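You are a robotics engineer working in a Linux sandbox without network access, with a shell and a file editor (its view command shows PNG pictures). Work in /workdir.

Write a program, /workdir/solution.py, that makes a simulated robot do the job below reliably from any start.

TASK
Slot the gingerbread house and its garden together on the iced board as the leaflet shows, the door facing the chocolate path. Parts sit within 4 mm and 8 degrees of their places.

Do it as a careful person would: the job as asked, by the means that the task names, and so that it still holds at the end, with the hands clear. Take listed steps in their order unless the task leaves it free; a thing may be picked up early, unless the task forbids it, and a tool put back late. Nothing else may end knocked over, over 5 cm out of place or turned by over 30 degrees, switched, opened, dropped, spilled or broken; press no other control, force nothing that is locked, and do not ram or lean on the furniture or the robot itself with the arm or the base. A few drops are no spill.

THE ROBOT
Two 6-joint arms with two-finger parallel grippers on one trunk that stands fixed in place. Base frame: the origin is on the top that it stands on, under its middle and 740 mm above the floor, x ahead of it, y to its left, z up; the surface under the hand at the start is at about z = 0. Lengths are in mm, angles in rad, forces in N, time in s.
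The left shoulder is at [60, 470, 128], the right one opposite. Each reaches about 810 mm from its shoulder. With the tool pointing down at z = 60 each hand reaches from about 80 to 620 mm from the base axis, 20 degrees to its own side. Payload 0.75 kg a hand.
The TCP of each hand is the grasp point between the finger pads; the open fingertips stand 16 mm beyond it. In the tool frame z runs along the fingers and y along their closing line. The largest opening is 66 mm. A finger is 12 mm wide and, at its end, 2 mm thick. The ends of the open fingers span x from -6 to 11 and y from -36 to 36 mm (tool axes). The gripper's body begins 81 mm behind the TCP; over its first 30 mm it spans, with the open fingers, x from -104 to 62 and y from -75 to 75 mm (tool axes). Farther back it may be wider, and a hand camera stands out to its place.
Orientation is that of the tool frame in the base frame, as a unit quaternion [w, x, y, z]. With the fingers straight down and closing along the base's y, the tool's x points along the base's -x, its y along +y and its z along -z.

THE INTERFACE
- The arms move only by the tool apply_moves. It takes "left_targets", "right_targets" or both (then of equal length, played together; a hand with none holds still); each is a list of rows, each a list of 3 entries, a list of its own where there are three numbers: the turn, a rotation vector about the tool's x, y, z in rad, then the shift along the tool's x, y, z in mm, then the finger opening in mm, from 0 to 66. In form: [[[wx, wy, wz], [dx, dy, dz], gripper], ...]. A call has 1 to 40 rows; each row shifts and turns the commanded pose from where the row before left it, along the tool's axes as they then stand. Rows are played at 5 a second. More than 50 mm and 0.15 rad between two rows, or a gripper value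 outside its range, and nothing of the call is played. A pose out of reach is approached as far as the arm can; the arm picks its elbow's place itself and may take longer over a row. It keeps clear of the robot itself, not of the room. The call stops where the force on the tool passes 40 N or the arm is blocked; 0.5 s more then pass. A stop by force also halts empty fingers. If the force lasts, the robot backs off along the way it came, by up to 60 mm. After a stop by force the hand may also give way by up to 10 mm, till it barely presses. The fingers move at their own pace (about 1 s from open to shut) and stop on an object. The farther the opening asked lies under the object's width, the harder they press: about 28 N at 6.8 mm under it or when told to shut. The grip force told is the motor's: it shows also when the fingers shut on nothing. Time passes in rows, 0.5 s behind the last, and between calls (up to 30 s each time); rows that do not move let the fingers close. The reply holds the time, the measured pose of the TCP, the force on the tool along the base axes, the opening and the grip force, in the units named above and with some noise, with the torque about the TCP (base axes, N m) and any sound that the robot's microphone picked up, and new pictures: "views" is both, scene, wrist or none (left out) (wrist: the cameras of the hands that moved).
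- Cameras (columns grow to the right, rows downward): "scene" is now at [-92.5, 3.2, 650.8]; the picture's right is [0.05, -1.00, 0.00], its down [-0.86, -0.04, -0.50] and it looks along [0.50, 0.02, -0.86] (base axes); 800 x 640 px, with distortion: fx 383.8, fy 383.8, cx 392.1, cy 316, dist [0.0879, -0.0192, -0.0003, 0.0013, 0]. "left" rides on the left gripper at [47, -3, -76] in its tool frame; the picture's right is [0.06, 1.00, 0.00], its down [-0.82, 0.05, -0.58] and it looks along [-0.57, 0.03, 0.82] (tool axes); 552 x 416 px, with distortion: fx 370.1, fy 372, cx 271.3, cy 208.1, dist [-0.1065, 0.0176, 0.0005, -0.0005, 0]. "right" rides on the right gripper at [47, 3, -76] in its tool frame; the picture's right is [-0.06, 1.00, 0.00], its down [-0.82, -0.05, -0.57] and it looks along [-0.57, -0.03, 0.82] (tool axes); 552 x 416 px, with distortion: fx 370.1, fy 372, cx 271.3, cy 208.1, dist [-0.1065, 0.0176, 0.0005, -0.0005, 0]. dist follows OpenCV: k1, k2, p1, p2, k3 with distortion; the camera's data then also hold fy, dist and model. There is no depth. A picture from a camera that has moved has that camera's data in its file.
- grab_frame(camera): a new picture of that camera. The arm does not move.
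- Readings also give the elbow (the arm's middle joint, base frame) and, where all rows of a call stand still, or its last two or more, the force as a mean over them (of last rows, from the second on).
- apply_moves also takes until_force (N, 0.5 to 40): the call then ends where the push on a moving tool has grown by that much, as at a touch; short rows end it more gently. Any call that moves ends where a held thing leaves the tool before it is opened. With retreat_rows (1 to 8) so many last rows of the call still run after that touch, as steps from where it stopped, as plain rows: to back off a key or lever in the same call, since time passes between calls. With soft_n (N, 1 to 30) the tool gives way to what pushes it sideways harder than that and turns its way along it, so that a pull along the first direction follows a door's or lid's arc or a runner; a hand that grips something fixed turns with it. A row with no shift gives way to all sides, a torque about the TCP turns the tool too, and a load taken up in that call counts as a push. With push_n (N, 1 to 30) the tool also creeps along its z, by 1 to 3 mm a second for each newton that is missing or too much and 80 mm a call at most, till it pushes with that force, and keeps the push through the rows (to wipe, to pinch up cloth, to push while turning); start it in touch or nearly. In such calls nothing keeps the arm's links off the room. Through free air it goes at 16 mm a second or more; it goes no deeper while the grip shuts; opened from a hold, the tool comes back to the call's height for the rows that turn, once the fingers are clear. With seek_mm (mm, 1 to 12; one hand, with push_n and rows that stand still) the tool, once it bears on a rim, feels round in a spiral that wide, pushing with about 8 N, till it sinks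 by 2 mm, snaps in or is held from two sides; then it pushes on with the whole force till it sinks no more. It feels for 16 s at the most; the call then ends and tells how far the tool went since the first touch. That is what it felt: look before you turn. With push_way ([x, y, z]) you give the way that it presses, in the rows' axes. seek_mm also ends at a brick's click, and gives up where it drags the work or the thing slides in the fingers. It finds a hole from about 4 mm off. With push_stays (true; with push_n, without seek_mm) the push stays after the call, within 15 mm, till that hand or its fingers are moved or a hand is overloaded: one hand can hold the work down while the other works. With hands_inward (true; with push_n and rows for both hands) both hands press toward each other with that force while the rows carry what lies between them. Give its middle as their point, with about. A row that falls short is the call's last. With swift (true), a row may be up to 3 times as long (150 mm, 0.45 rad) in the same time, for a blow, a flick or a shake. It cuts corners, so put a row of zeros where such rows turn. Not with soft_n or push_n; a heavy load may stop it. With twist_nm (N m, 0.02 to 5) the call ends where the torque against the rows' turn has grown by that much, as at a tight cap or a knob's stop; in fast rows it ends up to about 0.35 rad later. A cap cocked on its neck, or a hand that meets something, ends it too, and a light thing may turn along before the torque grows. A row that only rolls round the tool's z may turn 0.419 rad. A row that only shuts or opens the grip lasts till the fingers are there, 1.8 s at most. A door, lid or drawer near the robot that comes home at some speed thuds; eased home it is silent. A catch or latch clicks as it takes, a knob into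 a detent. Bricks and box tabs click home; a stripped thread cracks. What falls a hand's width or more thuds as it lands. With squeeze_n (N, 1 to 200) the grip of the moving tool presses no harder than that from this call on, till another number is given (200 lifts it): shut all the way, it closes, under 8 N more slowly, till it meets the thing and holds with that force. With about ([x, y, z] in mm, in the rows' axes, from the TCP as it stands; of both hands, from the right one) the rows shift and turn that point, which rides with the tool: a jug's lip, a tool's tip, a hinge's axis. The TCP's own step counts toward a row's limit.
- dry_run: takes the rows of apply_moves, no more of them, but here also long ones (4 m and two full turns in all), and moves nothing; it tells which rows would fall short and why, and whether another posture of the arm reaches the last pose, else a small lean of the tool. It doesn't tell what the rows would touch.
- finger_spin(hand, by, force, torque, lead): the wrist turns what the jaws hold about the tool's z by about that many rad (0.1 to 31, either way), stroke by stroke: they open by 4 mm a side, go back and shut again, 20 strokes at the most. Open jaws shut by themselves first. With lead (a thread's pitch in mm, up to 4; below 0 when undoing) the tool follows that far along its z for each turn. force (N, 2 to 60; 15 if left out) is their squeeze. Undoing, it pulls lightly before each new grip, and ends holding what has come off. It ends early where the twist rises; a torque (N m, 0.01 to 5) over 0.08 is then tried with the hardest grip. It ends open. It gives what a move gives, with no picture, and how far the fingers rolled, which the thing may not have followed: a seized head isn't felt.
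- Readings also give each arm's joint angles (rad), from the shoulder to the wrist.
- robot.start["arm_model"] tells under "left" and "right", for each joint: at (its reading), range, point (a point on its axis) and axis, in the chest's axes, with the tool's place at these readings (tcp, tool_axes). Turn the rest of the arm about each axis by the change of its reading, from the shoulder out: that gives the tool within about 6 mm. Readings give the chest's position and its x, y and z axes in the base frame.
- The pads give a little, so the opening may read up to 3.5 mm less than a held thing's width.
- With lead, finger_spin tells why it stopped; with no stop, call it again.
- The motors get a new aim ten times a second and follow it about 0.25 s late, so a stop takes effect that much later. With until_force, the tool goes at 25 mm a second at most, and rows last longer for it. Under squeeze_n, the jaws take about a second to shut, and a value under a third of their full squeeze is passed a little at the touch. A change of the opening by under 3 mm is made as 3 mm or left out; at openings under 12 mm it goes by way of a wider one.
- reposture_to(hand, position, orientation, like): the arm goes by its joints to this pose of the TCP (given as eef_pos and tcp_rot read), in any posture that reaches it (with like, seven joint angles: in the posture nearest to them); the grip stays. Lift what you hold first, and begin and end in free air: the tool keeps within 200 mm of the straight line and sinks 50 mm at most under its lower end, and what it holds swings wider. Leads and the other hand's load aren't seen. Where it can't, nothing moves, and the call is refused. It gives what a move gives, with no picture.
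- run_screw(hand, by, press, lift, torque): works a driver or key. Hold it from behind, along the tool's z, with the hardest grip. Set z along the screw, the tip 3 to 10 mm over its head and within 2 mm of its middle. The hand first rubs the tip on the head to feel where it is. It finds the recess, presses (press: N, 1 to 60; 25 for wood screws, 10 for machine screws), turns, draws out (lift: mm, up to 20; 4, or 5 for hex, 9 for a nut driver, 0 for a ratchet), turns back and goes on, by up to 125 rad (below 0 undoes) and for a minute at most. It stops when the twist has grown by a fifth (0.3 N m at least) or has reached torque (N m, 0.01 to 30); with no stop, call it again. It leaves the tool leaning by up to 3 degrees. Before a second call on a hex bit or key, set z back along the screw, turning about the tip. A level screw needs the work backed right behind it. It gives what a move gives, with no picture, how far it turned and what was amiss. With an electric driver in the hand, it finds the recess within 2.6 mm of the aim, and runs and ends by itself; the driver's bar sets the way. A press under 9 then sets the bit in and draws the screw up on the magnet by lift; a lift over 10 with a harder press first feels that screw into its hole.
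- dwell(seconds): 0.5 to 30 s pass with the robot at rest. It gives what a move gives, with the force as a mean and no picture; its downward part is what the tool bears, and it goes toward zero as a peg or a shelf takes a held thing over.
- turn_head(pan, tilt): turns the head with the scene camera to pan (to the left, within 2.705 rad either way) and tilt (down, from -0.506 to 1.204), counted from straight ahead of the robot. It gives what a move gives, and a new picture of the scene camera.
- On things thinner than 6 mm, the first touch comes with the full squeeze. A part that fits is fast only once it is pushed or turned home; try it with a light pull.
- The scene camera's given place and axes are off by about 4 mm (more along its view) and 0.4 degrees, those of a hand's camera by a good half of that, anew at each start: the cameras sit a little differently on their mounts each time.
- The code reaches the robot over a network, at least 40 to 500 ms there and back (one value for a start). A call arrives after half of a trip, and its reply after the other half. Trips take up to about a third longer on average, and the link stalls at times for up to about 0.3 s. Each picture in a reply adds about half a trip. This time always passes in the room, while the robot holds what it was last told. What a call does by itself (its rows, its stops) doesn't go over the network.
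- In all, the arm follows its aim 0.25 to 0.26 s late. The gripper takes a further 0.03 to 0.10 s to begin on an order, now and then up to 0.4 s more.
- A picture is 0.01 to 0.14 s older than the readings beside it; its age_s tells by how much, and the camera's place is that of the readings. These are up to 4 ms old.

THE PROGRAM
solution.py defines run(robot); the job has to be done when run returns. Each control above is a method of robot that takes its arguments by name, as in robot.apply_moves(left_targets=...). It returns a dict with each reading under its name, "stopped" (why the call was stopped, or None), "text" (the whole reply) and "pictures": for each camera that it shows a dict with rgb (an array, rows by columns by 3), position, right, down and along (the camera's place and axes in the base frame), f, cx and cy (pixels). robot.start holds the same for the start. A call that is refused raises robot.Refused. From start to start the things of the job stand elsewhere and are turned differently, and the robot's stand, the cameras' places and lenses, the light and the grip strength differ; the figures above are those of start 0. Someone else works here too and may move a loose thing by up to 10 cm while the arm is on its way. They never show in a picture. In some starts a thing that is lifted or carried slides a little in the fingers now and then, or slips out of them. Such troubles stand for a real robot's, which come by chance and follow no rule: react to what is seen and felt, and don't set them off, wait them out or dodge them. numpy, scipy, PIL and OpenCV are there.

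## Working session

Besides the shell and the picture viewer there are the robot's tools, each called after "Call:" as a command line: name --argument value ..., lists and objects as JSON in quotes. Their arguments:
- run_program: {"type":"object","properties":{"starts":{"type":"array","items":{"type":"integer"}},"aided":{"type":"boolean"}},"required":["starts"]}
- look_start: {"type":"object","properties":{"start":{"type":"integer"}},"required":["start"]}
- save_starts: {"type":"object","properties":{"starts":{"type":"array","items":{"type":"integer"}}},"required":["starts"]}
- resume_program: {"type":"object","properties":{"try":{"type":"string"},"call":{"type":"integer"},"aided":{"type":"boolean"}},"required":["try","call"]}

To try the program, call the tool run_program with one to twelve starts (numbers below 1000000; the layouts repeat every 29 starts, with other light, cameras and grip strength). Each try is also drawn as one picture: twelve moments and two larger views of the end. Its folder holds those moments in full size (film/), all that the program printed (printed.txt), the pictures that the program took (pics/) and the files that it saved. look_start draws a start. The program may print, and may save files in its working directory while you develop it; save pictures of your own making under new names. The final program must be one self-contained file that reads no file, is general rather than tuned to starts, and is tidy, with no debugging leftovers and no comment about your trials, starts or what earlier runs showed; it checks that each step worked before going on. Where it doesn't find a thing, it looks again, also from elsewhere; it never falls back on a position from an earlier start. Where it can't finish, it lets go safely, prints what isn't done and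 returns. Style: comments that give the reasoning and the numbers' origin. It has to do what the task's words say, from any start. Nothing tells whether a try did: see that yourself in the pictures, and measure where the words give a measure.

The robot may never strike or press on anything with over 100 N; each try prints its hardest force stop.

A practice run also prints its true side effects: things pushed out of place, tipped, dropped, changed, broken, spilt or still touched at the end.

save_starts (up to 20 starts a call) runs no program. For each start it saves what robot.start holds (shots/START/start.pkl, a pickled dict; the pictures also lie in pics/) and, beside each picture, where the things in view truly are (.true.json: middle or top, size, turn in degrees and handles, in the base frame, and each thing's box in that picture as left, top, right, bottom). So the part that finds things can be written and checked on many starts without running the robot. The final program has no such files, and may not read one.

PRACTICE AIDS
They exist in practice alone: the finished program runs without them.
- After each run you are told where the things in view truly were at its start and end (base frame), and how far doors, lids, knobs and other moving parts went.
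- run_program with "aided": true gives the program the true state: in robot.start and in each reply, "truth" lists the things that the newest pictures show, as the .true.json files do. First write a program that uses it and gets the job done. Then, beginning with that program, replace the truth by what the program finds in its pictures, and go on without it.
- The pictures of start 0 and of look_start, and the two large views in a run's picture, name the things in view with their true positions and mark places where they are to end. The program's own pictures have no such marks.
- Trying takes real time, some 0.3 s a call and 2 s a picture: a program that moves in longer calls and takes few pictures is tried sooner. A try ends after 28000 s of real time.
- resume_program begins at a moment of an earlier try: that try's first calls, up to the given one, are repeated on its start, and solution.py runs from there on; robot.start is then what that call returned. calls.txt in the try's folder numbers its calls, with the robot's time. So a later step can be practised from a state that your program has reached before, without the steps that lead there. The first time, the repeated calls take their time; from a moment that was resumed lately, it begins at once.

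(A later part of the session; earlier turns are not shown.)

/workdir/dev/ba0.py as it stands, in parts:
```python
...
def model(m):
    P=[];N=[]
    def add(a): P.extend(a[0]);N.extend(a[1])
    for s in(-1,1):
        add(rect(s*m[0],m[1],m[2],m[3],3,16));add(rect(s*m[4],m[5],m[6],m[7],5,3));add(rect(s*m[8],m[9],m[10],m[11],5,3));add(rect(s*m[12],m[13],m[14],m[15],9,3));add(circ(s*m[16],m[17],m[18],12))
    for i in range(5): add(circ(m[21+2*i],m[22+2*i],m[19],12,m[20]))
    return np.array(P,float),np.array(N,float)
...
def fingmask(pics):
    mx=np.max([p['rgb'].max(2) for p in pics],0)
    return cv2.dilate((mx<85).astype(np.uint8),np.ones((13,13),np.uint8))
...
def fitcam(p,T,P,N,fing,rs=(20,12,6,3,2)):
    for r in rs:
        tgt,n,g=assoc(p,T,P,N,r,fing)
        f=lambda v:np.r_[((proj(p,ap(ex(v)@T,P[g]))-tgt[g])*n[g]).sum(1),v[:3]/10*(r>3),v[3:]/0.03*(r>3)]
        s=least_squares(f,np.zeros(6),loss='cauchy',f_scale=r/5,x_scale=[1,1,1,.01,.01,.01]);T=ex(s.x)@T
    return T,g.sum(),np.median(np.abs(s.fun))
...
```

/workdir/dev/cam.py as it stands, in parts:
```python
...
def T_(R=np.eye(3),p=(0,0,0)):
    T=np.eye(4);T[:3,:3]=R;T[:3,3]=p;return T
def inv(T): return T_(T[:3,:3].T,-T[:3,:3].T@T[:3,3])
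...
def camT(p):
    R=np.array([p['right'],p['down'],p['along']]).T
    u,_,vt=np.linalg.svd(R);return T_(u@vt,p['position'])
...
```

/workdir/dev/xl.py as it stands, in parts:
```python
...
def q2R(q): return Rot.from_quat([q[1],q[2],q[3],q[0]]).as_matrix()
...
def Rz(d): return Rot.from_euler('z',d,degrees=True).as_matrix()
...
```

Call:
run_program --starts '[21,13]' --aided true

```text
start 21: the program ran to its end; ended at 276 s after 180 calls; force stops 0; side effects: none; picture: runs/007_start21/film.png
truly, at the start (base frame, mm): iced house board middle [314.0, 43.0, 13.0], turned -89.0 degrees; gingerbread side wall middle [320.0, 396.0, 54.0], turned -84.0 degrees; door gable middle [370.0, 402.0, 67.0], turned -84.0 degrees; gingerbread roof panel middle [265.0, -325.0, 32.0], turned 0.0 degrees; biscuit tree middle [433.0, 288.0, 56.0], turned -84.0 degrees; biscuit fence middle [415.0, -197.0, 33.0], turned -90.0 degrees; lollipop middle [310.0, -169.0, 45.0], turned -90.0 degrees; gingerbread side wall middle [270.0, 391.0, 54.0], turned -84.0 degrees; window gable middle [419.0, 408.0, 67.0], turned -84.0 degrees; gingerbread roof panel middle [385.0, -325.0, 32.0], turned 0.0 degrees; biscuit tree middle [383.0, 283.0, 56.0], turned -84.0 degrees; biscuit fence middle [365.0, -197.0, 33.0], turned -90.0 degrees; lollipop middle [310.0, -222.0, 45.0], turned -90.0 degrees; gingerbread chimney middle [245.0, -195.0, 41.0], turned -90.0 degrees; gingerbread man middle [333.0, 277.0, 54.0], turned -84.0 degrees; biscuit snowman middle [284.0, 272.0, 54.0], turned -84.0 degrees
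truly, at the end (base frame, mm): iced house board middle [314.0, 43.0, 13.0], turned -89.0 degrees; gingerbread side wall middle [320.0, 396.0, 54.0], turned -84.0 degrees; door gable middle [370.0, 402.0, 67.0], turned -84.0 degrees; gingerbread roof panel middle [265.0, -325.0, 32.0], turned 0.0 degrees; biscuit tree middle [433.0, 288.0, 56.0], turned -84.0 degrees; biscuit fence middle [415.0, -197.0, 33.0], turned -90.0 degrees; lollipop middle [310.0, -169.0, 45.0], turned -90.0 degrees; gingerbread side wall middle [270.0, 391.0, 54.0], turned -84.0 degrees; window gable middle [419.0, 408.0, 67.0], turned -84.0 degrees; gingerbread roof panel middle [385.0, -325.0, 32.0], turned 0.0 degrees; biscuit tree middle [383.0, 283.0, 56.0], turned -84.0 degrees; biscuit fence middle [365.0, -197.0, 33.0], turned -90.0 degrees; lollipop middle [310.0, -222.0, 45.0], turned -90.0 degrees; gingerbread chimney middle [245.0, -195.0, 41.0], turned -90.0 degrees; gingerbread man middle [333.0, 277.0, 54.0], turned -84.0 degrees; biscuit snowman middle [284.0, 272.0, 54.0], turned -84.0 degrees
6.0
159 small right t 235.5 cmd [313.5 -20.1 166.3] err [  1.3   2.6 -17.3] [-1.6  0.5  0. ] None [9.4, 16.6, 2.0] 66.0
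160 down right t 237.0 cmd [313.5 -20.1 151.3] err [  1.    1.  -16.5] [-2.1  0.6  0.1] None [10.7, 16.7, 2.5] 66.0
161 rand right t 242.1 cmd [196.4  -2.5 154.5] err [  1.5   1.3 -14. ] [-1.7  0.1 -0.1] None [3.7, 13.1, 1.7] 66.0
162 small right t 243.2 cmd [197.1  -4.7 156.5] err [  0.4   2.1 -13.2] [-1.5 -0.   0. ] None [3.3, 12.9, 0.6] 66.0
163 down right t 244.7 cmd [197.1  -4.7 141.5] err [ 0.7 -0.1 -8.4] [-1.  -0.1  0.2] None [1.4, 10.6, 1.1] 66.0
164 rand right t 247.4 cmd [301.1 -20.8 126.4] err [ 0.  -1.2  1.4] [-0.2 -0.3  0.2] None [-8.0, -13.1, -3.7] 66.0
165 small right t 248.5 cmd [295.8 -23.9 126.5] err [ 3.4  0.1 -3.9] [-0.7 -0.1  0.3] None [4.6, 7.3, 3.5] 66.0
166 down right t 250.0 cmd [295.8 -23.9 111.5] err [ 2.6 -0.5 -1.4] [-0.6 -0.1  0.3] None [4.4, 6.5, 3.0] 66.0
167 rand right t 251.5 cmd [262.7 -56.9 176.8] err [  3.3   1.3 -11.9] [-1.8  0.5 -0.3] None [6.9, 13.5, 2.0] 66.0
168 small right t 252.6 cmd [263.7 -64.2 186.1] err [  1.4   2.3 -12.5] [-1.6  0.5 -0. ] None [6.2, 13.0, 2.8] 66.0
169 down right t 254.1 cmd [263.7 -64.2 171.1] err [ 0.9  1.4 -9.5] [-1.5  0.4 -0. ] None [6.2, 11.3, 2.6] 66.0
170 rand right t 256.6 cmd [246.4  16.1 159.2] err [ 0.5 -3.9  0.3] [-0.4  0.1 -0.3] None [-3.8, -12.9, -3.4] 66.0
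171 small right t 257.6 cmd [245.   15.3 160.7] err [ 0.9 -2.4 -1.2] [-0.5  0.1 -0.1] None [-2.4, -10.7, -2.1] 66.0
172 down right t 259.1 cmd [245.   15.3 145.7] err [ 1.5 -0.2  5.8] [ 0.3 -0.3  0.1] None [1.3, 1.2, 4.5] 66.0
173 rand right t 262.4 cmd [254.5  -9.8 142.6] err [-0.3 -1.2  1.7] [-0.2 -0.1  0.5] None [-4.6, -14.0, -4.8] 66.0
174 small right t 263.5 cmd [254.9 -10.7 146.9] err [-0.2 -1.2 -0.3] [-0.4 -0.1  0.1] None [-5.0, -13.6, -4.3] 66.0
175 down right t 265.0 cmd [254.9 -10.7 131.9] err [0.7 0.5 6.3] [ 0.2 -0.2  0.2] None [-0.1, 3.5, 5.3] 66.0
176 rand right t 267.7 cmd [257.3 -44.7 162.7] err [  1.6   2.6 -13.9] [-1.5  0.2 -0.1] None [5.4, 13.8, 0.2] 66.0
177 small right t 268.8 cmd [256.2 -45.  158.5] err [  1.6   0.6 -12.8] [-1.9  0.4 -0.1] None [7.2, 14.4, 2.5] 66.0
178 down right t 270.3 cmd [256.2 -45.  143.5] err [ 1.6  0.7 -9.4] [-1.5  0.2 -0.1] None [5.7, 12.5, 1.4] 66.0
179  right t 273.4 cmd [ 290. -130.  200.] err [ 2.3  2.5 -9.7] [-1.1  0.7  0.3] None [4.6, 9.0, -0.6] 66.0
180  right t 276.2 cmd [ 300. -400.  260.] err [ 3.8  1.  -2.2] [ 0.1  0.3 -0.1] None [9.0, 2.8, 3.9] 66.0

start 13: the program ran to its end; ended at 265 s after 180 calls; force stops 0; side effects: none; picture: runs/007_start13/film.png
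truly, at the start (base frame, mm): iced house board middle [319.0, 38.0, 13.0], turned -87.0 degrees; gingerbread side wall middle [312.0, 409.0, 54.0], turned -91.0 degrees; door gable middle [362.0, 409.0, 67.0], turned -91.0 degrees; gingerbread roof panel middle [265.0, -325.0, 32.0], turned 0.0 degrees; biscuit tree middle [410.0, 288.0, 56.0], turned -91.0 degrees; biscuit fence middle [415.0, -197.0, 33.0], turned -90.0 degrees; lollipop middle [310.0, -169.0, 45.0], turned -90.0 degrees; gingerbread side wall middle [262.0, 410.0, 54.0], turned -91.0 degrees; window gable middle [412.0, 408.0, 67.0], turned -91.0 degrees; gingerbread roof panel middle [385.0, -325.0, 32.0], turned 0.0 degrees; biscuit tree middle [360.0, 289.0, 56.0], turned -91.0 degrees; biscuit fence middle [365.0, -197.0, 33.0], turned -90.0 degrees; lollipop middle [310.0, -222.0, 45.0], turned -90.0 degrees; gingerbread chimney middle [265.0, -154.0, 41.0], turned -23.0 degrees; gingerbread man middle [310.0, 289.0, 54.0], turned -91.0 degrees; biscuit snowman middle [260.0, 290.0, 54.0], turned -91.0 degrees
truly, at the end (base frame, mm): iced house board middle [319.0, 38.0, 13.0], turned -87.0 degrees; gingerbread side wall middle [312.0, 409.0, 54.0], turned -91.0 degrees; door gable middle [362.0, 409.0, 67.0], turned -91.0 degrees; gingerbread roof panel middle [265.0, -325.0, 32.0], turned 0.0 degrees; biscuit tree middle [410.0, 288.0, 56.0], turned -91.0 degrees; biscuit fence middle [415.0, -197.0, 33.0], turned -90.0 degrees; lollipop middle [310.0, -169.0, 45.0], turned -90.0 degrees; gingerbread side wall middle [262.0, 410.0, 54.0], turned -91.0 degrees; window gable middle [412.0, 408.0, 67.0], turned -91.0 degrees; gingerbread roof panel middle [385.0, -325.0, 32.0],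 turned 0.0 degrees; biscuit tree middle [360.0, 289.0, 56.0], turned -91.0 degrees; biscuit fence middle [365.0, -197.0, 33.0], turned -90.0 degrees; lollipop middle [310.0, -222.0, 45.0], turned -90.0 degrees; gingerbread chimney middle [265.0, -154.0, 41.0], turned -23.0 degrees; gingerbread man middle [310.0, 289.0, 54.0], turned -91.0 degrees; biscuit snowman middle [260.0, 290.0, 54.0], turned -91.0 degrees
159 small right t 224.9 cmd [318.5 -25.1 166.3] err [  1.1   3.  -17.7] [-1.6  0.6 -0.1] None [5.3, 11.1, 0.4] 66.0
160 down right t 226.3 cmd [318.5 -25.1 151.3] err [  0.5   2.1 -14.2] [-1.7  0.6 -0.1] None [7.8, 12.9, 3.8] 66.0
161 rand right t 231.4 cmd [201.4  -7.5 154.5] err [  2.8   0.2 -13.9] [-2.1 -0.1  0.1] None [5.0, 11.6, 1.1] 66.0
162 small right t 232.4 cmd [202.1  -9.7 156.5] err [  1.7   0.9 -13.9] [-2.  -0.1  0.1] None [2.8, 12.0, 0.0] 66.0
163 down right t 233.8 cmd [202.1  -9.7 141.5] err [ 1.1  0.7 -6.9] [-1.3 -0.2  0.4] None [2.5, 7.5, 2.7] 66.0
164 rand right t 236.5 cmd [306.1 -25.8 126.4] err [ 0.6 -0.2  0.9] [-0.3 -0.5 -0. ] None [-6.8, -12.0, -3.2] 66.0
165 small right t 237.5 cmd [300.8 -28.9 126.5] err [ 3.9 -0.4 -5.2] [-1.   0.1 -0. ] None [3.8, 6.4, 3.7] 66.0
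166 down right t 238.9 cmd [300.8 -28.9 111.5] err [ 3.1 -0.5 -2. ] [-0.7 -0.2 -0. ] None [3.2, 5.5, 3.8] 66.0
167 rand right t 240.3 cmd [267.7 -61.9 176.8] err [  4.5   3.3 -13.5] [-1.8  0.2 -0.1] None [5.7, 10.6, 0.3] 66.0
168 small right t 241.4 cmd [268.7 -69.2 186.1] err [  2.9   4.4 -14. ] [-1.6  0.2  0.3] None [5.6, 11.4, 1.3] 66.0
169 down right t 242.8 cmd [268.7 -69.2 171.1] err [  2.    2.5 -11.3] [-1.6  0.2  0.3] None [5.5, 10.2, 2.0] 66.0
170 rand right t 245.3 cmd [251.4  11.1 159.2] err [ 1.5 -2.7 -0.8] [-0.4 -0.3 -0.4] None [-4.2, -10.8, -1.9] 66.0
171 small right t 246.3 cmd [250.   10.3 160.7] err [ 3.  -1.5 -2. ] [-0.4 -0.5 -0.2] None [-2.0, -9.6, -2.1] 66.0
172 down right t 247.8 cmd [250.   10.3 145.7] err [ 2.4 -0.6  3.2] [ 0.1 -0.4 -0.1] None [0.0, 0.0, 4.7] 66.0
173 rand right t 251.0 cmd [259.5 -14.8 142.6] err [-0.3 -0.2 -0.8] [-0.4 -0.3  0.4] None [-4.4, -12.6, -2.6] 66.0
174 small right t 252.0 cmd [259.9 -15.7 146.9] err [-1.  -0.1 -3.8] [-0.6 -0.2  0.2] None [-2.7, -8.6, -3.7] 66.0
175 down right t 253.5 cmd [259.9 -15.7 131.9] err [-0.4  1.3  3.7] [-0.1 -0.3  0.3] None [0.6, 1.9, 5.3] 66.0
176 rand right t 256.1 cmd [262.3 -49.7 162.7] err [  1.7   3.4 -13.6] [-1.5  0.1 -0. ] None [5.4, 10.7, 0.5] 66.0
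177 small right t 257.1 cmd [261.2 -50.  158.5] err [  1.8   1.1 -13.7] [-2.   0.3 -0. ] None [6.4, 13.7, 2.4] 66.0
178 down right t 258.7 cmd [261.2 -50.  143.5] err [  1.1   0.7 -11.2] [-1.6  0.2  0.1] None [5.6, 11.1, 1.5] 66.0
179  right t 261.7 cmd [ 290. -130.  200.] err [  2.    4.7 -11.5] [-1.1  0.3  0.5] None [6.4, 10.0, 0.6] 66.0
180  right t 264.5 cmd [ 300. -400.  260.] err [ 4.7  0.1 -3. ] [0.1 0.3 0. ] None [7.6, 2.5, 3.3] 66.0
```

```bash
ls /workdir/runs
```

```text
002_start1
004_start21
005_start21
006_start21
007_start13
007_start21
```

```bash
cd /workdir; cat > dev/an1.py <<'E'
import sys;sys.path.insert(0,'/workdir/dev')
from ba0 import *
mb=np.array([45,35,12.6,129, 116,60,28.9,12.5, 112,-45,28.9,12.5, 98,-100,56.9,12.6, 36,-75,5.7, 6.93,26.07, 0,-26,2,-46,-2,-66,2,-86,0,-105.])
P,N=model(mb)
def poses(run,B):
    L=pickle.load(open(f'runs/{run}/log.pkl','rb'));out=[]
    for side in('left','right'):
        ls=[l for l in L if l['side']==side and side in l['o'].get('pictures',{})]
        fing=fingmask([l['o']['pictures'][side] for l in ls[:42]])
        E=None
        for l in ls:
            p=l['o']['pictures'][side];c=camT(p);best=None
            for y in ([-4,-2,0,2,4] if E is None or l['tag']=='rand' else []):
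                T,n,e=fitcam(p,inv(T_(np.eye(3),c[:3,3])@T_(Rz(y))@T_(c[:3,:3]))@B,P,N,fing,(30,20,12,6,3,2))
                if best is None or n/(e+0.2)>best[1]/(best[2]+0.2): best=T,n,e
            if E is not None:
                T,n,e=fitcam(p,inv(c@E)@B,P,N,fing)
                if best is None or n/(e+0.2)>best[1]/(best[2]+0.2): best=T,n,e
            T,n,e=best;Tc=B@inv(T);E=inv(c)@Tc
            out.append(dict(side=side,tag=l['tag'],Tc=Tc,c=c,n=n,e=e,q=q6(l['o'],side),qc=ik(side,l['p'],l['R']),qm=ik(side,np.array(l['o'][side+'_eef_pos']),q2R(l['o'][side+'_tcp_rot'])),Tm=T_(q2R(l['o'][side+'_tcp_rot']),l['o'][side+'_eef_pos']),F=l['o'][side+'_ft_force']))
    return out
if __name__=='__main__':
    for run,B in (('007_start21',T_(Rz(-89),[314,43,0])),('007_start13',T_(Rz(-87),[319,38,0]))):
        out=poses(run,B);pickle.dump(out,open(f'tmp/{run}.pkl','wb'))
        print(run,[(o['n'],round(o['e'],2)) for o in out if o['n']<70 or o['e']>0.2])
E
time python3 dev/an1.py
cat > tmp/a.py <<'E'
import sys;sys.path.insert(0,'/workdir/dev')
from ba0 import *
out=pickle.load(open('tmp/007_start21.pkl','rb'))
for o in out:
    if o['side']!='left': continue
    X=inv(o['Tm'])@o['c'];Tt=o['Tc']@inv(X);qt=ik(o['side'],Tt[:3,3],Tt[:3,:3])
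    print(o['tag'].ljust(6),'cmd-mot',((o['qc']-o['qm'])*1000).round(0).astype(int),'true-mot',((qt-o['qm'])*1000).round(0).astype(int),'tcp',(Tt[:3,3]-o['Tm'][:3,3]).round(1),o['qm'].round(2))
E
python3 tmp/a.py
```

```text
007_start21 [(np.int64(208), np.float64(0.25)), (np.int64(204), np.float64(0.24)), (np.int64(201), np.float64(0.24)), (np.int64(229), np.float64(0.21)), (np.int64(191), np.float64(0.24)), (np.int64(190), np.float64(0.24)), (np.int64(166), np.float64(0.21)), (np.int64(179), np.float64(0.22)), (np.int64(168), np.float64(0.24)), (np.int64(187), np.float64(0.24)), (np.int64(186), np.float64(0.22)), (np.int64(179), np.float64(0.23)), (np.int64(209), np.float64(0.22)), (np.int64(210), np.float64(0.22)), (np.int64(195), np.float64(0.26)), (np.int64(202), np.float64(0.25)), (np.int64(200), np.float64(0.24)), (np.int64(179), np.float64(0.21)), (np.int64(179), np.float64(0.22)), (np.int64(237), np.float64(0.24)), (np.int64(242), np.float64(0.25)), (np.int64(238), np.float64(0.22))]
007_start13 [(np.int64(195), np.float64(0.3)), (np.int64(197), np.float64(0.25)), (np.int64(191), np.float64(0.26)), (np.int64(233), np.float64(0.25)), (np.int64(231), np.float64(0.26)), (np.int64(227), np.float64(0.24)), (np.int64(185), np.float64(0.25)), (np.int64(190), np.float64(0.26)), (np.int64(192), np.float64(0.22)), (np.int64(231), np.float64(0.23)), (np.int64(229), np.float64(0.21)), (np.int64(166), np.float64(0.25)), (np.int64(173), np.float64(0.22)), (np.int64(159), np.float64(0.23)), (np.int64(219), np.float64(0.26)), (np.int64(222), np.float64(0.28)), (np.int64(213), np.float64(0.25)), (np.int64(212), np.float64(0.26)), (np.int64(213), np.float64(0.24)), (np.int64(210), np.float64(0.25)), (np.int64(175), np.float64(0.21)), (np.int64(201), np.float64(0.29)), (np.int64(205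), np.float64(0.29)), (np.int64(201), np.float64(0.29)), (np.int64(177), np.float64(0.24)), (np.int64(177), np.float64(0.23)), (np.int64(175), np.float64(0.22)), (np.int64(222), np.float64(0.27)), (np.int64(223), np.float64(0.24)), (np.int64(215), np.float64(0.25))]
rand   cmd-mot [  0 -13   0   5  -4  -9] true-mot [ 15  17  -7 -30 -18  76] tcp [ 0.5 -7.4 -2.3] [ 1.32  0.04  1.87 -0.33  1.1   0.63]
small  cmd-mot [  0 -14   1   3  -1  -4] true-mot [ 15  18  -8 -30 -18  76] tcp [ 0.6 -7.5 -2.3] [ 1.32  0.03  1.88 -0.33  1.1   0.62]
down   cmd-mot [-2  4  0  6 -1 -3] true-mot [ 15  18  -8 -31 -17  78] tcp [ 0.3 -7.5 -2.2] [ 1.32  0.03  1.91 -0.34  1.05  0.64]
rand   cmd-mot [ -7  20 -14   7  12  -9] true-mot [ 16  13  -4 -28 -24  76] tcp [ 1.3 -6.4 -3. ] [ 1.11  0.1   1.74 -0.11  1.2   0.28]
small  cmd-mot [ 0 16 -6  4  5 -2] true-mot [ 16  13  -4 -28 -23  76] tcp [ 1.4 -6.4 -3.1] [ 1.13  0.11  1.73 -0.11  1.21  0.3 ]
down   cmd-mot [-2 16  6  3 -4 -1] true-mot [ 15  14  -4 -28 -23  76] tcp [ 1.6 -6.4 -3.3] [ 1.13  0.12  1.75 -0.11  1.17  0.31]
rand   cmd-mot [ -1  17 -10  -2   6   2] true-mot [ 18   8   2 -27 -30  75] tcp [ 0.8 -6.1 -4. ] [ 1.    0.29  1.49  0.    1.35 -0.42]
small  cmd-mot [-3 16 -9 -3  6  0] true-mot [ 17   9   1 -26 -29  74] tcp [ 1.  -6.2 -3.9] [ 0.99  0.29  1.48  0.    1.36 -0.43]
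down   cmd-mot [-1 17  3 -3 -3  3] true-mot [ 17   8   1 -26 -29  74] tcp [ 1.  -5.9 -3.7] [ 0.98  0.3   1.5   0.    1.32 -0.43]
rand   cmd-mot [  1 -18  -1   3   1   0] true-mot [ 11  16  -9 -27 -17  69] tcp [ 1.3 -6.7 -2.6] [ 1.29  0.19  1.61 -0.21  1.17  1.04]
small  cmd-mot [  3 -19   0   2   3   0] true-mot [ 12  17 -10 -27 -17  70] tcp [ 1.2 -6.8 -2.8] [ 1.3   0.19  1.61 -0.21  1.17  1.05]
down   cmd-mot [ 1 -6  4  3 -5 -3] true-mot [ 12  17  -9 -27 -17  71] tcp [ 1.  -6.7 -2.7] [ 1.3   0.18  1.64 -0.22  1.13  1.07]
rand   cmd-mot [-6 15 -7  7  4  6] true-mot [  9   9   1 -20 -23  65] tcp [ 1.4 -4.6 -4.5] [ 1.19  0.34  1.27 -0.01  1.52  1.85]
small  cmd-mot [-5  4  2  6  0  3] true-mot [  9   9   2 -19 -23  64] tcp [ 1.5 -4.5 -4.6] [ 1.19  0.34  1.28 -0.01  1.51  1.86]
down   cmd-mot [-3  8 -3  4  3  4] true-mot [  9   9   1 -20 -23  64] tcp [ 1.7 -4.4 -4.4] [ 1.19  0.34  1.33 -0.    1.46  1.85]
rand   cmd-mot [ -4 -16   6   3  -5   3] true-mot [ 11   7   4 -22 -31  65] tcp [ 1.4 -2.8 -3.4] [0.92 0.07 1.95 0.4  0.69 1.8 ]
small  cmd-mot [  2 -18   6   3  -3   3] true-mot [ 10   7   5 -22 -31  65] tcp [ 1.6 -2.3 -3.5] [0.92 0.07 1.97 0.4  0.68 1.8 ]
down   cmd-mot [ 1  6  6 -1 -6 -1] true-mot [ 11   8   4 -22 -32  65] tcp [ 1.5 -2.6 -3.6] [0.92 0.07 1.99 0.43 0.64 1.77]
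rand   cmd-mot [  3  17 -10  -4   8  -1] true-mot [  9   9   1 -22 -24  64] tcp [ 2.1 -4.4 -4.5] [1.09 0.48 1.1  0.   1.54 1.27]
small  cmd-mot [ -1  18 -12  -4   9   0] true-mot [ 10   9   1 -23 -24  65] tcp [ 1.9 -4.6 -4.4] [1.09 0.48 1.09 0.   1.55 1.26]
down   cmd-mot [-2 18  3 -4 -1  0] true-mot [  9  11  -3 -22 -21  64] tcp [ 2.2 -4.7 -4.3] [1.09 0.49 1.12 0.   1.51 1.26]
rand   cmd-mot [ 1 13 -6  1  7  4] true-mot [  8  -4  25 -18 -36  63] tcp [ 0.6 -3.2 -5.1] [ 1.1   0.76  0.68 -0.    1.69  2.49]
small  cmd-mot [  2 -12   7   3  -2   5] true-mot [  8  -2  20 -17 -33  63] tcp [ 0.5 -3.3 -4.8] [ 1.1   0.76  0.71 -0.    1.69  2.49]
down   cmd-mot [  2 -21   8   0  -4   5] true-mot [  8  -1  18 -18 -32  63] tcp [ 0.7 -3.2 -4.9] [ 1.1   0.76  0.77 -0.    1.63  2.49]
rand   cmd-mot [  2 -23   3  -1  -2  -6] true-mot [ 17  10   1 -31 -29  79] tcp [-0.6 -7.  -3.3] [ 1.18  0.37  1.43 -0.17  1.21 -0.66]
small  cmd-mot [  0 -27  10  -1  -7   3] true-mot [ 16  11   0 -30 -29  77] tcp [-0.4 -7.  -3.6] [ 1.18  0.37  1.45 -0.17  1.19 -0.67]
down   cmd-mot [ -1 -11   5  -1  -3   5] true-mot [ 17  11  -1 -31 -29  78] tcp [-0.6 -7.1 -3.2] [ 1.18  0.37  1.49 -0.18  1.14 -0.66]
rand   cmd-mot [ -3  19 -13   2   8   4] true-mot [ 10  10  -1 -22 -22  65] tcp [ 2.2 -4.5 -4.2] [ 1.08  0.4   1.25 -0.    1.48  1.22]
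small  cmd-mot [-2  8  0  1  6 -1] true-mot [ 10  10   0 -23 -24  66] tcp [ 2.  -4.7 -4.3] [ 1.07  0.4   1.24 -0.    1.48  1.22]
down   cmd-mot [-1 13  4  0 -3  0] true-mot [ 10   9   0 -22 -24  65] tcp [ 2.2 -4.3 -4.2] [ 1.07  0.41  1.28 -0.    1.44  1.22]
rand   cmd-mot [  0 -22   1   3   0   1] true-mot [ 10  10   0 -22 -23  66] tcp [ 1.6 -4.6 -4.3] [ 1.17  0.34  1.34 -0.01  1.4   1.59]
small  cmd-mot [ -5   2 -10   4  -2  -2] true-mot [ 10  11  -1 -22 -22  65] tcp [ 1.7 -4.8 -4.3] [ 1.17  0.34  1.34 -0.01  1.39  1.59]
down   cmd-mot [-4  9  1  4 -1 -1] true-mot [  9  10   0 -22 -23  65] tcp [ 1.8 -4.5 -4.3] [ 1.17  0.34  1.37 -0.01  1.34  1.59]
rand   cmd-mot [ -5 -22   7   6  -6  -9] true-mot [ 15  13  -7 -30 -24  75] tcp [ 1.7 -6.  -3.5] [1.08 0.21 1.65 0.12 1.11 0.37]
small  cmd-mot [ -3 -21   6   6  -6  -5] true-mot [ 15  13  -6 -29 -24  75] tcp [ 1.6 -5.9 -3.4] [1.07 0.21 1.66 0.12 1.11 0.37]
down   cmd-mot [-3 -6  4  3 -3 -4] true-mot [ 15  13  -7 -30 -24  76] tcp [ 1.7 -5.9 -3.4] [1.07 0.2  1.69 0.13 1.06 0.36]
rand   cmd-mot [  2 -13   0   3   9   0] true-mot [ 15  15  -6 -28 -22  73] tcp [ 1.7 -6.5 -3.1] [ 1.17  0.08  1.7  -0.04  1.25  0.69]
small  cmd-mot [-2 -9 -2  4  3 -5] true-mot [ 15  14  -4 -27 -23  73] tcp [ 1.6 -6.2 -3.5] [ 1.17  0.07  1.71 -0.05  1.24  0.7 ]
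down   cmd-mot [-1  2  2  2  1 -2] true-mot [ 14  14  -6 -27 -22  73] tcp [ 1.7 -6.4 -3. ] [ 1.17  0.07  1.74 -0.04  1.2   0.69]
rand   cmd-mot [ -1  23 -19   2  14  -2] true-mot [ 16  12  -2 -27 -26  72] tcp [ 1.  -6.5 -4.4] [ 1.15  0.26  1.4  -0.    1.47  0.29]
small  cmd-mot [ -3  22 -19   0  13  -2] true-mot [ 15  12  -2 -26 -26  71] tcp [ 1.3 -6.3 -4.3] [ 1.15  0.28  1.37 -0.    1.48  0.28]
down   cmd-mot [-1 20 -2  0  4  0] true-mot [ 15  13  -5 -26 -24  71] tcp [ 1.4 -6.5 -4.1] [1.15 0.29 1.39 0.   1.44 0.28]
step0  cmd-mot [ -3 -15  -4   1   3  -3] true-mot [ 16  11  -2 -27 -25  74] tcp [ 1.6 -5.9 -4. ] [ 1.03  0.25  1.53 -0.    1.38  0.15]
step0  cmd-mot [  3 -15  -6   2   5  -4] true-mot [ 16  11  -3 -26 -25  73] tcp [ 1.5 -6.  -3.8] [ 1.03  0.25  1.53 -0.    1.38  0.15]
step0  cmd-mot [  1 -14  -5   2   4  -3] true-mot [ 16  12  -3 -27 -25  74] tcp [ 1.5 -6.1 -4.2] [ 1.05  0.25  1.53 -0.    1.38  0.15]
step0  cmd-mot [  1 -12  -8   1   7  -1] true-mot [ 16  12  -3 -27 -26  74] tcp [ 1.7 -6.2 -4.3] [ 1.06  0.24  1.53 -0.    1.38  0.15]
step0  cmd-mot [  6 -12  -6   0   4   4] true-mot [ 16  12  -3 -26 -26  73] tcp [ 1.6 -6.2 -4.2] [1.06 0.25 1.53 0.   1.38 0.15]
step0  cmd-mot [  3 -11  -7   1   5  -1] true-mot [ 16  12  -3 -26 -25  74] tcp [ 1.4 -6.2 -4.1] [ 1.08  0.24  1.53 -0.    1.38  0.15]
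step0  cmd-mot [ -2 -12  -4   1   4   2] true-mot [ 16  11  -2 -27 -27  74] tcp [ 1.3 -6.2 -4.2] [ 1.07  0.24  1.53 -0.    1.38  0.15]
step0  cmd-mot [ -1 -11  -4  -1   3   2] true-mot [ 16  12  -3 -27 -26  74] tcp [ 1.5 -6.1 -4.1] [1.06 0.24 1.53 0.   1.38 0.15]
step0  cmd-mot [ -5 -12  -4   1   3   2] true-mot [ 17  12  -4 -27 -24  74] tcp [ 1.5 -6.4 -4. ] [ 1.05  0.24  1.53 -0.    1.38  0.15]
step0  cmd-mot [ -1 -12  -3  -2   1   2] true-mot [ 16  11  -3 -26 -25  73] tcp [ 1.5 -6.  -3.9] [1.04 0.24 1.53 0.   1.38 0.15]
step0  cmd-mot [ -3 -10  -4  -2   4   3] true-mot [ 16  11  -2 -26 -25  73] tcp [ 1.7 -5.8 -3.9] [1.03 0.24 1.53 0.   1.38 0.15]
step0  cmd-mot [ -3 -10  -5  -2   5   1] true-mot [ 16  11  -2 -26 -26  73] tcp [ 1.6 -5.8 -4. ] [1.01 0.24 1.53 0.   1.38 0.15]
step0  cmd-mot [ -2 -10  -6  -2   5   4] true-mot [ 16  10  -2 -26 -25  73] tcp [ 1.6 -5.7 -3.7] [1.   0.24 1.53 0.   1.38 0.15]
step0  cmd-mot [ -4 -10  -4  -2   4   1] true-mot [ 15  11  -3 -26 -25  73] tcp [ 1.9 -5.7 -3.8] [0.99 0.24 1.53 0.   1.38 0.15]
step0  cmd-mot [ 5 -8 -6 -3  6  2] true-mot [ 16  12  -3 -26 -25  73] tcp [ 1.7 -6.  -4. ] [1.02 0.24 1.53 0.   1.38 0.15]
step1  cmd-mot [ 3  2 -3 -3  5  2] true-mot [ 16  11  -2 -26 -26  73] tcp [ 1.6 -5.9 -3.9] [1.02 0.24 1.53 0.   1.38 0.15]
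step1  cmd-mot [ 3 15 -4  0  6  1] true-mot [ 16  11  -2 -26 -26  73] tcp [ 1.7 -5.9 -3.9] [ 1.02  0.24  1.53 -0.    1.38  0.15]
step1  cmd-mot [ 2 20 -5  0  7  1] true-mot [ 15  11  -2 -25 -25  73] tcp [ 1.7 -5.7 -3.9] [ 1.02  0.25  1.53 -0.    1.38  0.15]
step1  cmd-mot [ 3 18 -5  0  6  1] true-mot [ 15  11  -2 -25 -25  72] tcp [ 1.8 -5.7 -4. ] [ 1.02  0.26  1.53 -0.    1.38  0.15]
step1  cmd-mot [ 3 19 -6  0  7  1] true-mot [ 15  11  -2 -25 -26  73] tcp [ 1.7 -5.7 -4.2] [1.02 0.27 1.53 0.   1.38 0.15]
step1  cmd-mot [ 3  7 -7  0  7  1] true-mot [ 15  11  -2 -26 -26  73] tcp [ 1.7 -5.7 -4.2] [1.02 0.27 1.53 0.   1.38 0.15]
step1  cmd-mot [ 3 -5 -6 -1  5  3] true-mot [ 15  11  -2 -25 -26  72] tcp [ 1.7 -5.7 -4.2] [1.02 0.27 1.53 0.   1.38 0.15]
step1  cmd-mot [  3 -17  -6  -1   4   3] true-mot [ 15  11  -2 -26 -26  73] tcp [ 1.7 -5.8 -4.2] [1.02 0.27 1.53 0.   1.38 0.15]
step1  cmd-mot [  3 -20  -6  -3   4   2] true-mot [ 15  11  -3 -26 -25  72] tcp [ 1.7 -5.8 -4.1] [1.02 0.27 1.53 0.   1.38 0.15]
step1  cmd-mot [  2 -20  -7  -3   7  -1] true-mot [ 16  11  -2 -26 -25  73] tcp [ 1.7 -5.7 -3.9] [1.02 0.25 1.53 0.   1.38 0.15]
step1  cmd-mot [  2 -18  -5  -3   4  -1] true-mot [ 16  11  -2 -26 -25  73] tcp [ 1.7 -5.9 -3.9] [1.02 0.24 1.53 0.   1.38 0.15]
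step1  cmd-mot [  2 -18  -5  -2   3   1] true-mot [ 16  12  -3 -27 -26  74] tcp [ 1.7 -6.1 -4. ] [1.02 0.23 1.53 0.   1.38 0.15]
step1  cmd-mot [  3 -18  -5  -2   3   1] true-mot [ 17  11  -3 -27 -25  74] tcp [ 1.6 -6.2 -3.7] [1.02 0.22 1.53 0.   1.38 0.15]
step1  cmd-mot [ 1 18 -5  1  3 -1] true-mot [ 16  11  -2 -26 -25  74] tcp [ 1.6 -6.  -3.8] [ 1.02  0.21  1.53 -0.    1.38  0.15]
step2  cmd-mot [ 1 19  0  1  5 -1] true-mot [ 16  11  -2 -27 -26  74] tcp [ 1.7 -6.  -3.8] [ 1.02  0.21  1.54 -0.    1.38  0.15]
step2  cmd-mot [ 0 18 -4  2  9 -2] true-mot [ 16  11  -2 -26 -26  74] tcp [ 1.7 -6.  -4. ] [ 1.02  0.21  1.55 -0.    1.37  0.15]
step2  cmd-mot [ 0 18 -1  0  5 -4] true-mot [ 16  12  -3 -26 -25  74] tcp [ 1.8 -6.1 -4. ] [ 1.02  0.22  1.56 -0.    1.38  0.15]
step2  cmd-mot [ 1 15 -4 -1  6 -3] true-mot [ 15  11  -2 -25 -25  73] tcp [ 1.8 -5.8 -3.9] [1.02 0.22 1.58 0.   1.38 0.15]
step2  cmd-mot [ 0 16 -3 -1  7 -3] true-mot [ 15  12  -3 -25 -26  73] tcp [ 2.  -5.8 -4. ] [1.02 0.22 1.59 0.   1.38 0.15]
step2  cmd-mot [  0  17 -16  -1   7  -3] true-mot [ 15  11  -2 -25 -26  73] tcp [ 2.  -5.7 -4. ] [1.02 0.22 1.59 0.   1.38 0.15]
step2  cmd-mot [ 0 15 -9 -1  4 -3] true-mot [ 16  11  -3 -25 -25  73] tcp [ 1.8 -5.9 -3.9] [1.02 0.22 1.57 0.   1.38 0.15]
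step2  cmd-mot [  0  16 -15  -1   7  -3] true-mot [ 16  11  -2 -26 -26  73] tcp [ 1.8 -5.8 -4.1] [1.02 0.22 1.57 0.   1.38 0.15]
step2  cmd-mot [  0  15 -11  -2   4  -3] true-mot [ 16  12  -3 -26 -25  73] tcp [ 1.8 -6.1 -3.9] [1.02 0.22 1.55 0.   1.38 0.15]
step2  cmd-mot [  1  14 -12  -3   4  -2] true-mot [ 16  11  -3 -26 -25  74] tcp [ 1.6 -6.1 -3.8] [1.02 0.22 1.54 0.   1.38 0.15]
step2  cmd-mot [  1  14 -10  -2   2  -2] true-mot [ 16  11  -2 -27 -25  73] tcp [ 1.8 -5.8 -3.7] [1.02 0.22 1.52 0.   1.38 0.15]
step2  cmd-mot [  1  14 -13   0   4  -3] true-mot [ 16  11  -3 -27 -25  73] tcp [ 1.7 -6.  -3.6] [1.02 0.22 1.52 0.   1.38 0.15]
step2  cmd-mot [  0  14 -10   2   2  -4] true-mot [ 16  11  -2 -26 -26  73] tcp [ 1.7 -5.9 -3.7] [ 1.02  0.22  1.5  -0.    1.38  0.15]
step2  cmd-mot [ 0 14  0 -2  1 -3] true-mot [ 16  11  -3 -26 -26  73] tcp [ 1.7 -6.1 -3.8] [1.02 0.22 1.53 0.   1.38 0.15]
step3  cmd-mot [-1 14 -3 -1  2 -4] true-mot [ 16  11  -2 -27 -25  74] tcp [ 1.5 -5.9 -3.7] [1.02 0.22 1.53 0.01 1.38 0.15]
step3  cmd-mot [ 0 12 -1  4 -1 -1] true-mot [ 16  11  -2 -26 -26  73] tcp [ 1.6 -5.9 -3.9] [1.02 0.22 1.53 0.02 1.38 0.15]
step3  cmd-mot [ 0 13 -3  4  1 -3] true-mot [ 16  11  -2 -26 -26  74] tcp [ 1.7 -6.1 -4.1] [1.02 0.22 1.53 0.03 1.38 0.15]
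step3  cmd-mot [ 1 13 -3  0  2  0] true-mot [ 17  11  -2 -26 -28  74] tcp [ 1.5 -6.1 -4.3] [1.02 0.22 1.53 0.05 1.38 0.15]
step3  cmd-mot [ 0 14 -4  2  2 -1] true-mot [ 16  11  -2 -26 -27  73] tcp [ 1.6 -5.9 -4.1] [1.02 0.22 1.53 0.06 1.38 0.15]
step3  cmd-mot [ 0 13 -3 -8  0 -1] true-mot [ 16  11  -2 -26 -27  73] tcp [ 1.6 -6.1 -4.1] [1.02 0.22 1.53 0.06 1.38 0.15]
step3  cmd-mot [ 0 13 -3 -8  2  3] true-mot [ 16  11  -2 -27 -27  73] tcp [ 1.8 -6.  -4.2] [1.02 0.22 1.53 0.04 1.38 0.15]
step3  cmd-mot [ 0 12 -3 -8  2  2] true-mot [ 16  11  -3 -26 -26  73] tcp [ 1.7 -6.1 -3.9] [1.02 0.22 1.53 0.03 1.38 0.15]
step3  cmd-mot [ 1 13 -6 -7  5  5] true-mot [ 16  11  -2 -26 -26  73] tcp [ 1.6 -6.  -4. ] [1.02 0.22 1.53 0.02 1.38 0.14]
step3  cmd-mot [ 0 11 -2 -8  1  3] true-mot [ 16  11  -2 -26 -26  73] tcp [ 1.7 -5.9 -3.8] [1.02 0.22 1.53 0.01 1.38 0.15]
step3  cmd-mot [ 0 10 -1 -2  1  1] true-mot [ 16  11  -2 -27 -26  74] tcp [ 1.7 -6.  -3.9] [ 1.02  0.22  1.53 -0.01  1.38  0.15]
step3  cmd-mot [ 0 11 -3 -4  3  2] true-mot [ 15  12  -4 -26 -25  72] tcp [ 2.  -6.1 -3.7] [ 1.02  0.22  1.53 -0.02  1.38  0.15]
step3  cmd-mot [ 0 12 -3 -6  3  2] true-mot [ 16  11  -3 -27 -25  74] tcp [ 1.8 -6.  -3.6] [ 1.02  0.22  1.53 -0.03  1.38  0.15]
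step3  cmd-mot [-1 12 -4  5  3 -1] true-mot [ 16  12  -3 -27 -25  73] tcp [ 2.1 -6.  -3.8] [ 1.02  0.22  1.53 -0.01  1.38  0.15]
step4  cmd-mot [ 1 10 -2 -1  7  2] true-mot [ 16  11  -2 -26 -26  73] tcp [ 1.6 -6.  -3.7] [1.02 0.22 1.53 0.   1.39 0.15]
step4  cmd-mot [ 0 10 -1  1  5  1] true-mot [ 16  11  -2 -26 -25  74] tcp [ 1.6 -6.  -3.7] [ 1.02  0.22  1.53 -0.    1.4   0.15]
step4  cmd-mot [ 0 11 -3  1  8  0] true-mot [ 16  11  -1 -26 -26  73] tcp [ 1.7 -5.8 -4.1] [ 1.02  0.22  1.53 -0.    1.41  0.15]
step4  cmd-mot [ 0 11 -4  1  9  1] true-mot [ 16  10  -1 -26 -26  74] tcp [ 1.6 -5.8 -4. ] [ 1.02  0.22  1.53 -0.    1.42  0.15]
step4  cmd-mot [ 0 11 -4  0  9  1] true-mot [ 16  11  -1 -25 -26  73] tcp [ 1.6 -5.8 -4.2] [ 1.02  0.22  1.53 -0.    1.43  0.15]
step4  cmd-mot [ 0 11 -4  0 -3  1] true-mot [ 16  11  -1 -25 -26  73] tcp [ 1.7 -5.8 -4.2] [ 1.02  0.22  1.53 -0.    1.43  0.15]
step4  cmd-mot [ 0 12 -5  0 -4  1] true-mot [ 16  10  -1 -25 -25  73] tcp [ 1.5 -5.8 -4. ] [1.02 0.22 1.53 0.   1.42 0.15]
step4  cmd-mot [ 0  9 -1 -4  2  2] true-mot [ 16  11  -2 -26 -26  73] tcp [ 1.8 -5.9 -3.9] [1.02 0.22 1.53 0.   1.4  0.15]
step4  cmd-mot [ 0 10 -2 -3 -3  1] true-mot [ 15  11  -2 -26 -26  72] tcp [ 1.8 -5.8 -4. ] [1.02 0.22 1.53 0.   1.4  0.15]
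step4  cmd-mot [ 0 10 -3 -1 -4 -1] true-mot [ 17  12  -3 -27 -25  74] tcp [ 1.6 -6.2 -4. ] [1.02 0.22 1.53 0.   1.39 0.15]
step4  cmd-mot [ 0 10 -2  0  2  1] true-mot [ 16  11  -3 -27 -25  74] tcp [ 1.7 -6.1 -3.8] [1.02 0.22 1.53 0.   1.37 0.15]
step4  cmd-mot [-1 10 -4  0 -1  0] true-mot [ 16  11  -2 -27 -26  73] tcp [ 1.7 -6.  -3.7] [1.02 0.22 1.53 0.   1.36 0.15]
step4  cmd-mot [-1  9 -2 -1 -9  0] true-mot [ 16  11  -3 -27 -25  74] tcp [ 1.6 -6.1 -3.6] [1.02 0.22 1.53 0.   1.36 0.15]
step4  cmd-mot [-1  9 -3  1 10  0] true-mot [ 15  12  -3 -26 -25  73] tcp [ 1.8 -6.  -3.8] [ 1.02  0.22  1.53 -0.    1.37  0.15]
step5  cmd-mot [ 0  9 -4 -1  7  8] true-mot [ 16  12  -3 -26 -25  73] tcp [ 1.9 -6.  -3.9] [1.02 0.22 1.53 0.   1.38 0.15]
step5  cmd-mot [ 0  9 -3  1  6  5] true-mot [ 16  10  -2 -26 -25  73] tcp [ 1.6 -5.8 -3.7] [ 1.02  0.22  1.53 -0.    1.38  0.17]
step5  cmd-mot [-1  9 -3 -2  5  3] true-mot [ 16  10  -2 -26 -25  73] tcp [ 1.6 -5.8 -3.7] [1.02 0.22 1.53 0.   1.38 0.18]
step5  cmd-mot [-1  9 -3 -2  6  2] true-mot [ 16  11  -2 -26 -26  73] tcp [ 1.7 -5.9 -3.9] [1.02 0.22 1.53 0.   1.38 0.2 ]
step5  cmd-mot [-1  8 -3  0  2  2] true-mot [ 15  12  -4 -26 -25  72] tcp [ 2.  -6.2 -3.8] [ 1.02  0.22  1.53 -0.    1.38  0.21]
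step5  cmd-mot [-1  9 -3  0  2 -3] true-mot [ 15  12  -3 -26 -25  73] tcp [ 2.1 -5.9 -3.8] [ 1.02  0.22  1.53 -0.    1.38  0.2 ]
step5  cmd-mot [-1  8 -3  0  2 -8] true-mot [ 16  11  -2 -27 -25  73] tcp [ 1.6 -5.8 -3.8] [ 1.02  0.22  1.53 -0.    1.38  0.19]
step5  cmd-mot [-1  8 -3  0  2 -3] true-mot [ 16  12  -3 -27 -25  73] tcp [ 1.9 -6.  -3.8] [ 1.02  0.22  1.53 -0.    1.38  0.18]
step5  cmd-mot [-1  8 -3  0  2 -2] true-mot [ 16  11  -3 -27 -25  74] tcp [ 1.6 -6.1 -3.9] [ 1.02  0.23  1.53 -0.    1.38  0.16]
step5  cmd-mot [-1  7 -2  0  2 -5] true-mot [ 16  12  -3 -27 -25  74] tcp [ 1.8 -6.1 -3.9] [ 1.02  0.23  1.53 -0.    1.38  0.15]
step5  cmd-mot [-1  7 -2  0  2 -3] true-mot [ 16  11  -1 -27 -26  73] tcp [ 1.7 -5.8 -4. ] [1.02 0.23 1.53 0.   1.38 0.14]
step5  cmd-mot [-1  7 -2  0  2 -5] true-mot [ 16  11  -3 -26 -26  73] tcp [ 1.8 -6.1 -4. ] [1.02 0.23 1.53 0.   1.38 0.13]
step5  cmd-mot [-1  7 -2  0  2  0] true-mot [ 16  11  -3 -26 -25  73] tcp [ 1.6 -6.1 -3.8] [1.02 0.23 1.53 0.   1.38 0.11]
step5  cmd-mot [-1  7 -2  0  2  6] true-mot [ 16  11  -2 -27 -26  74] tcp [ 1.7 -6.  -4. ] [1.02 0.23 1.53 0.   1.38 0.14]
real	0m20.489s
user	0m20.469s
sys	0m0.136s
```

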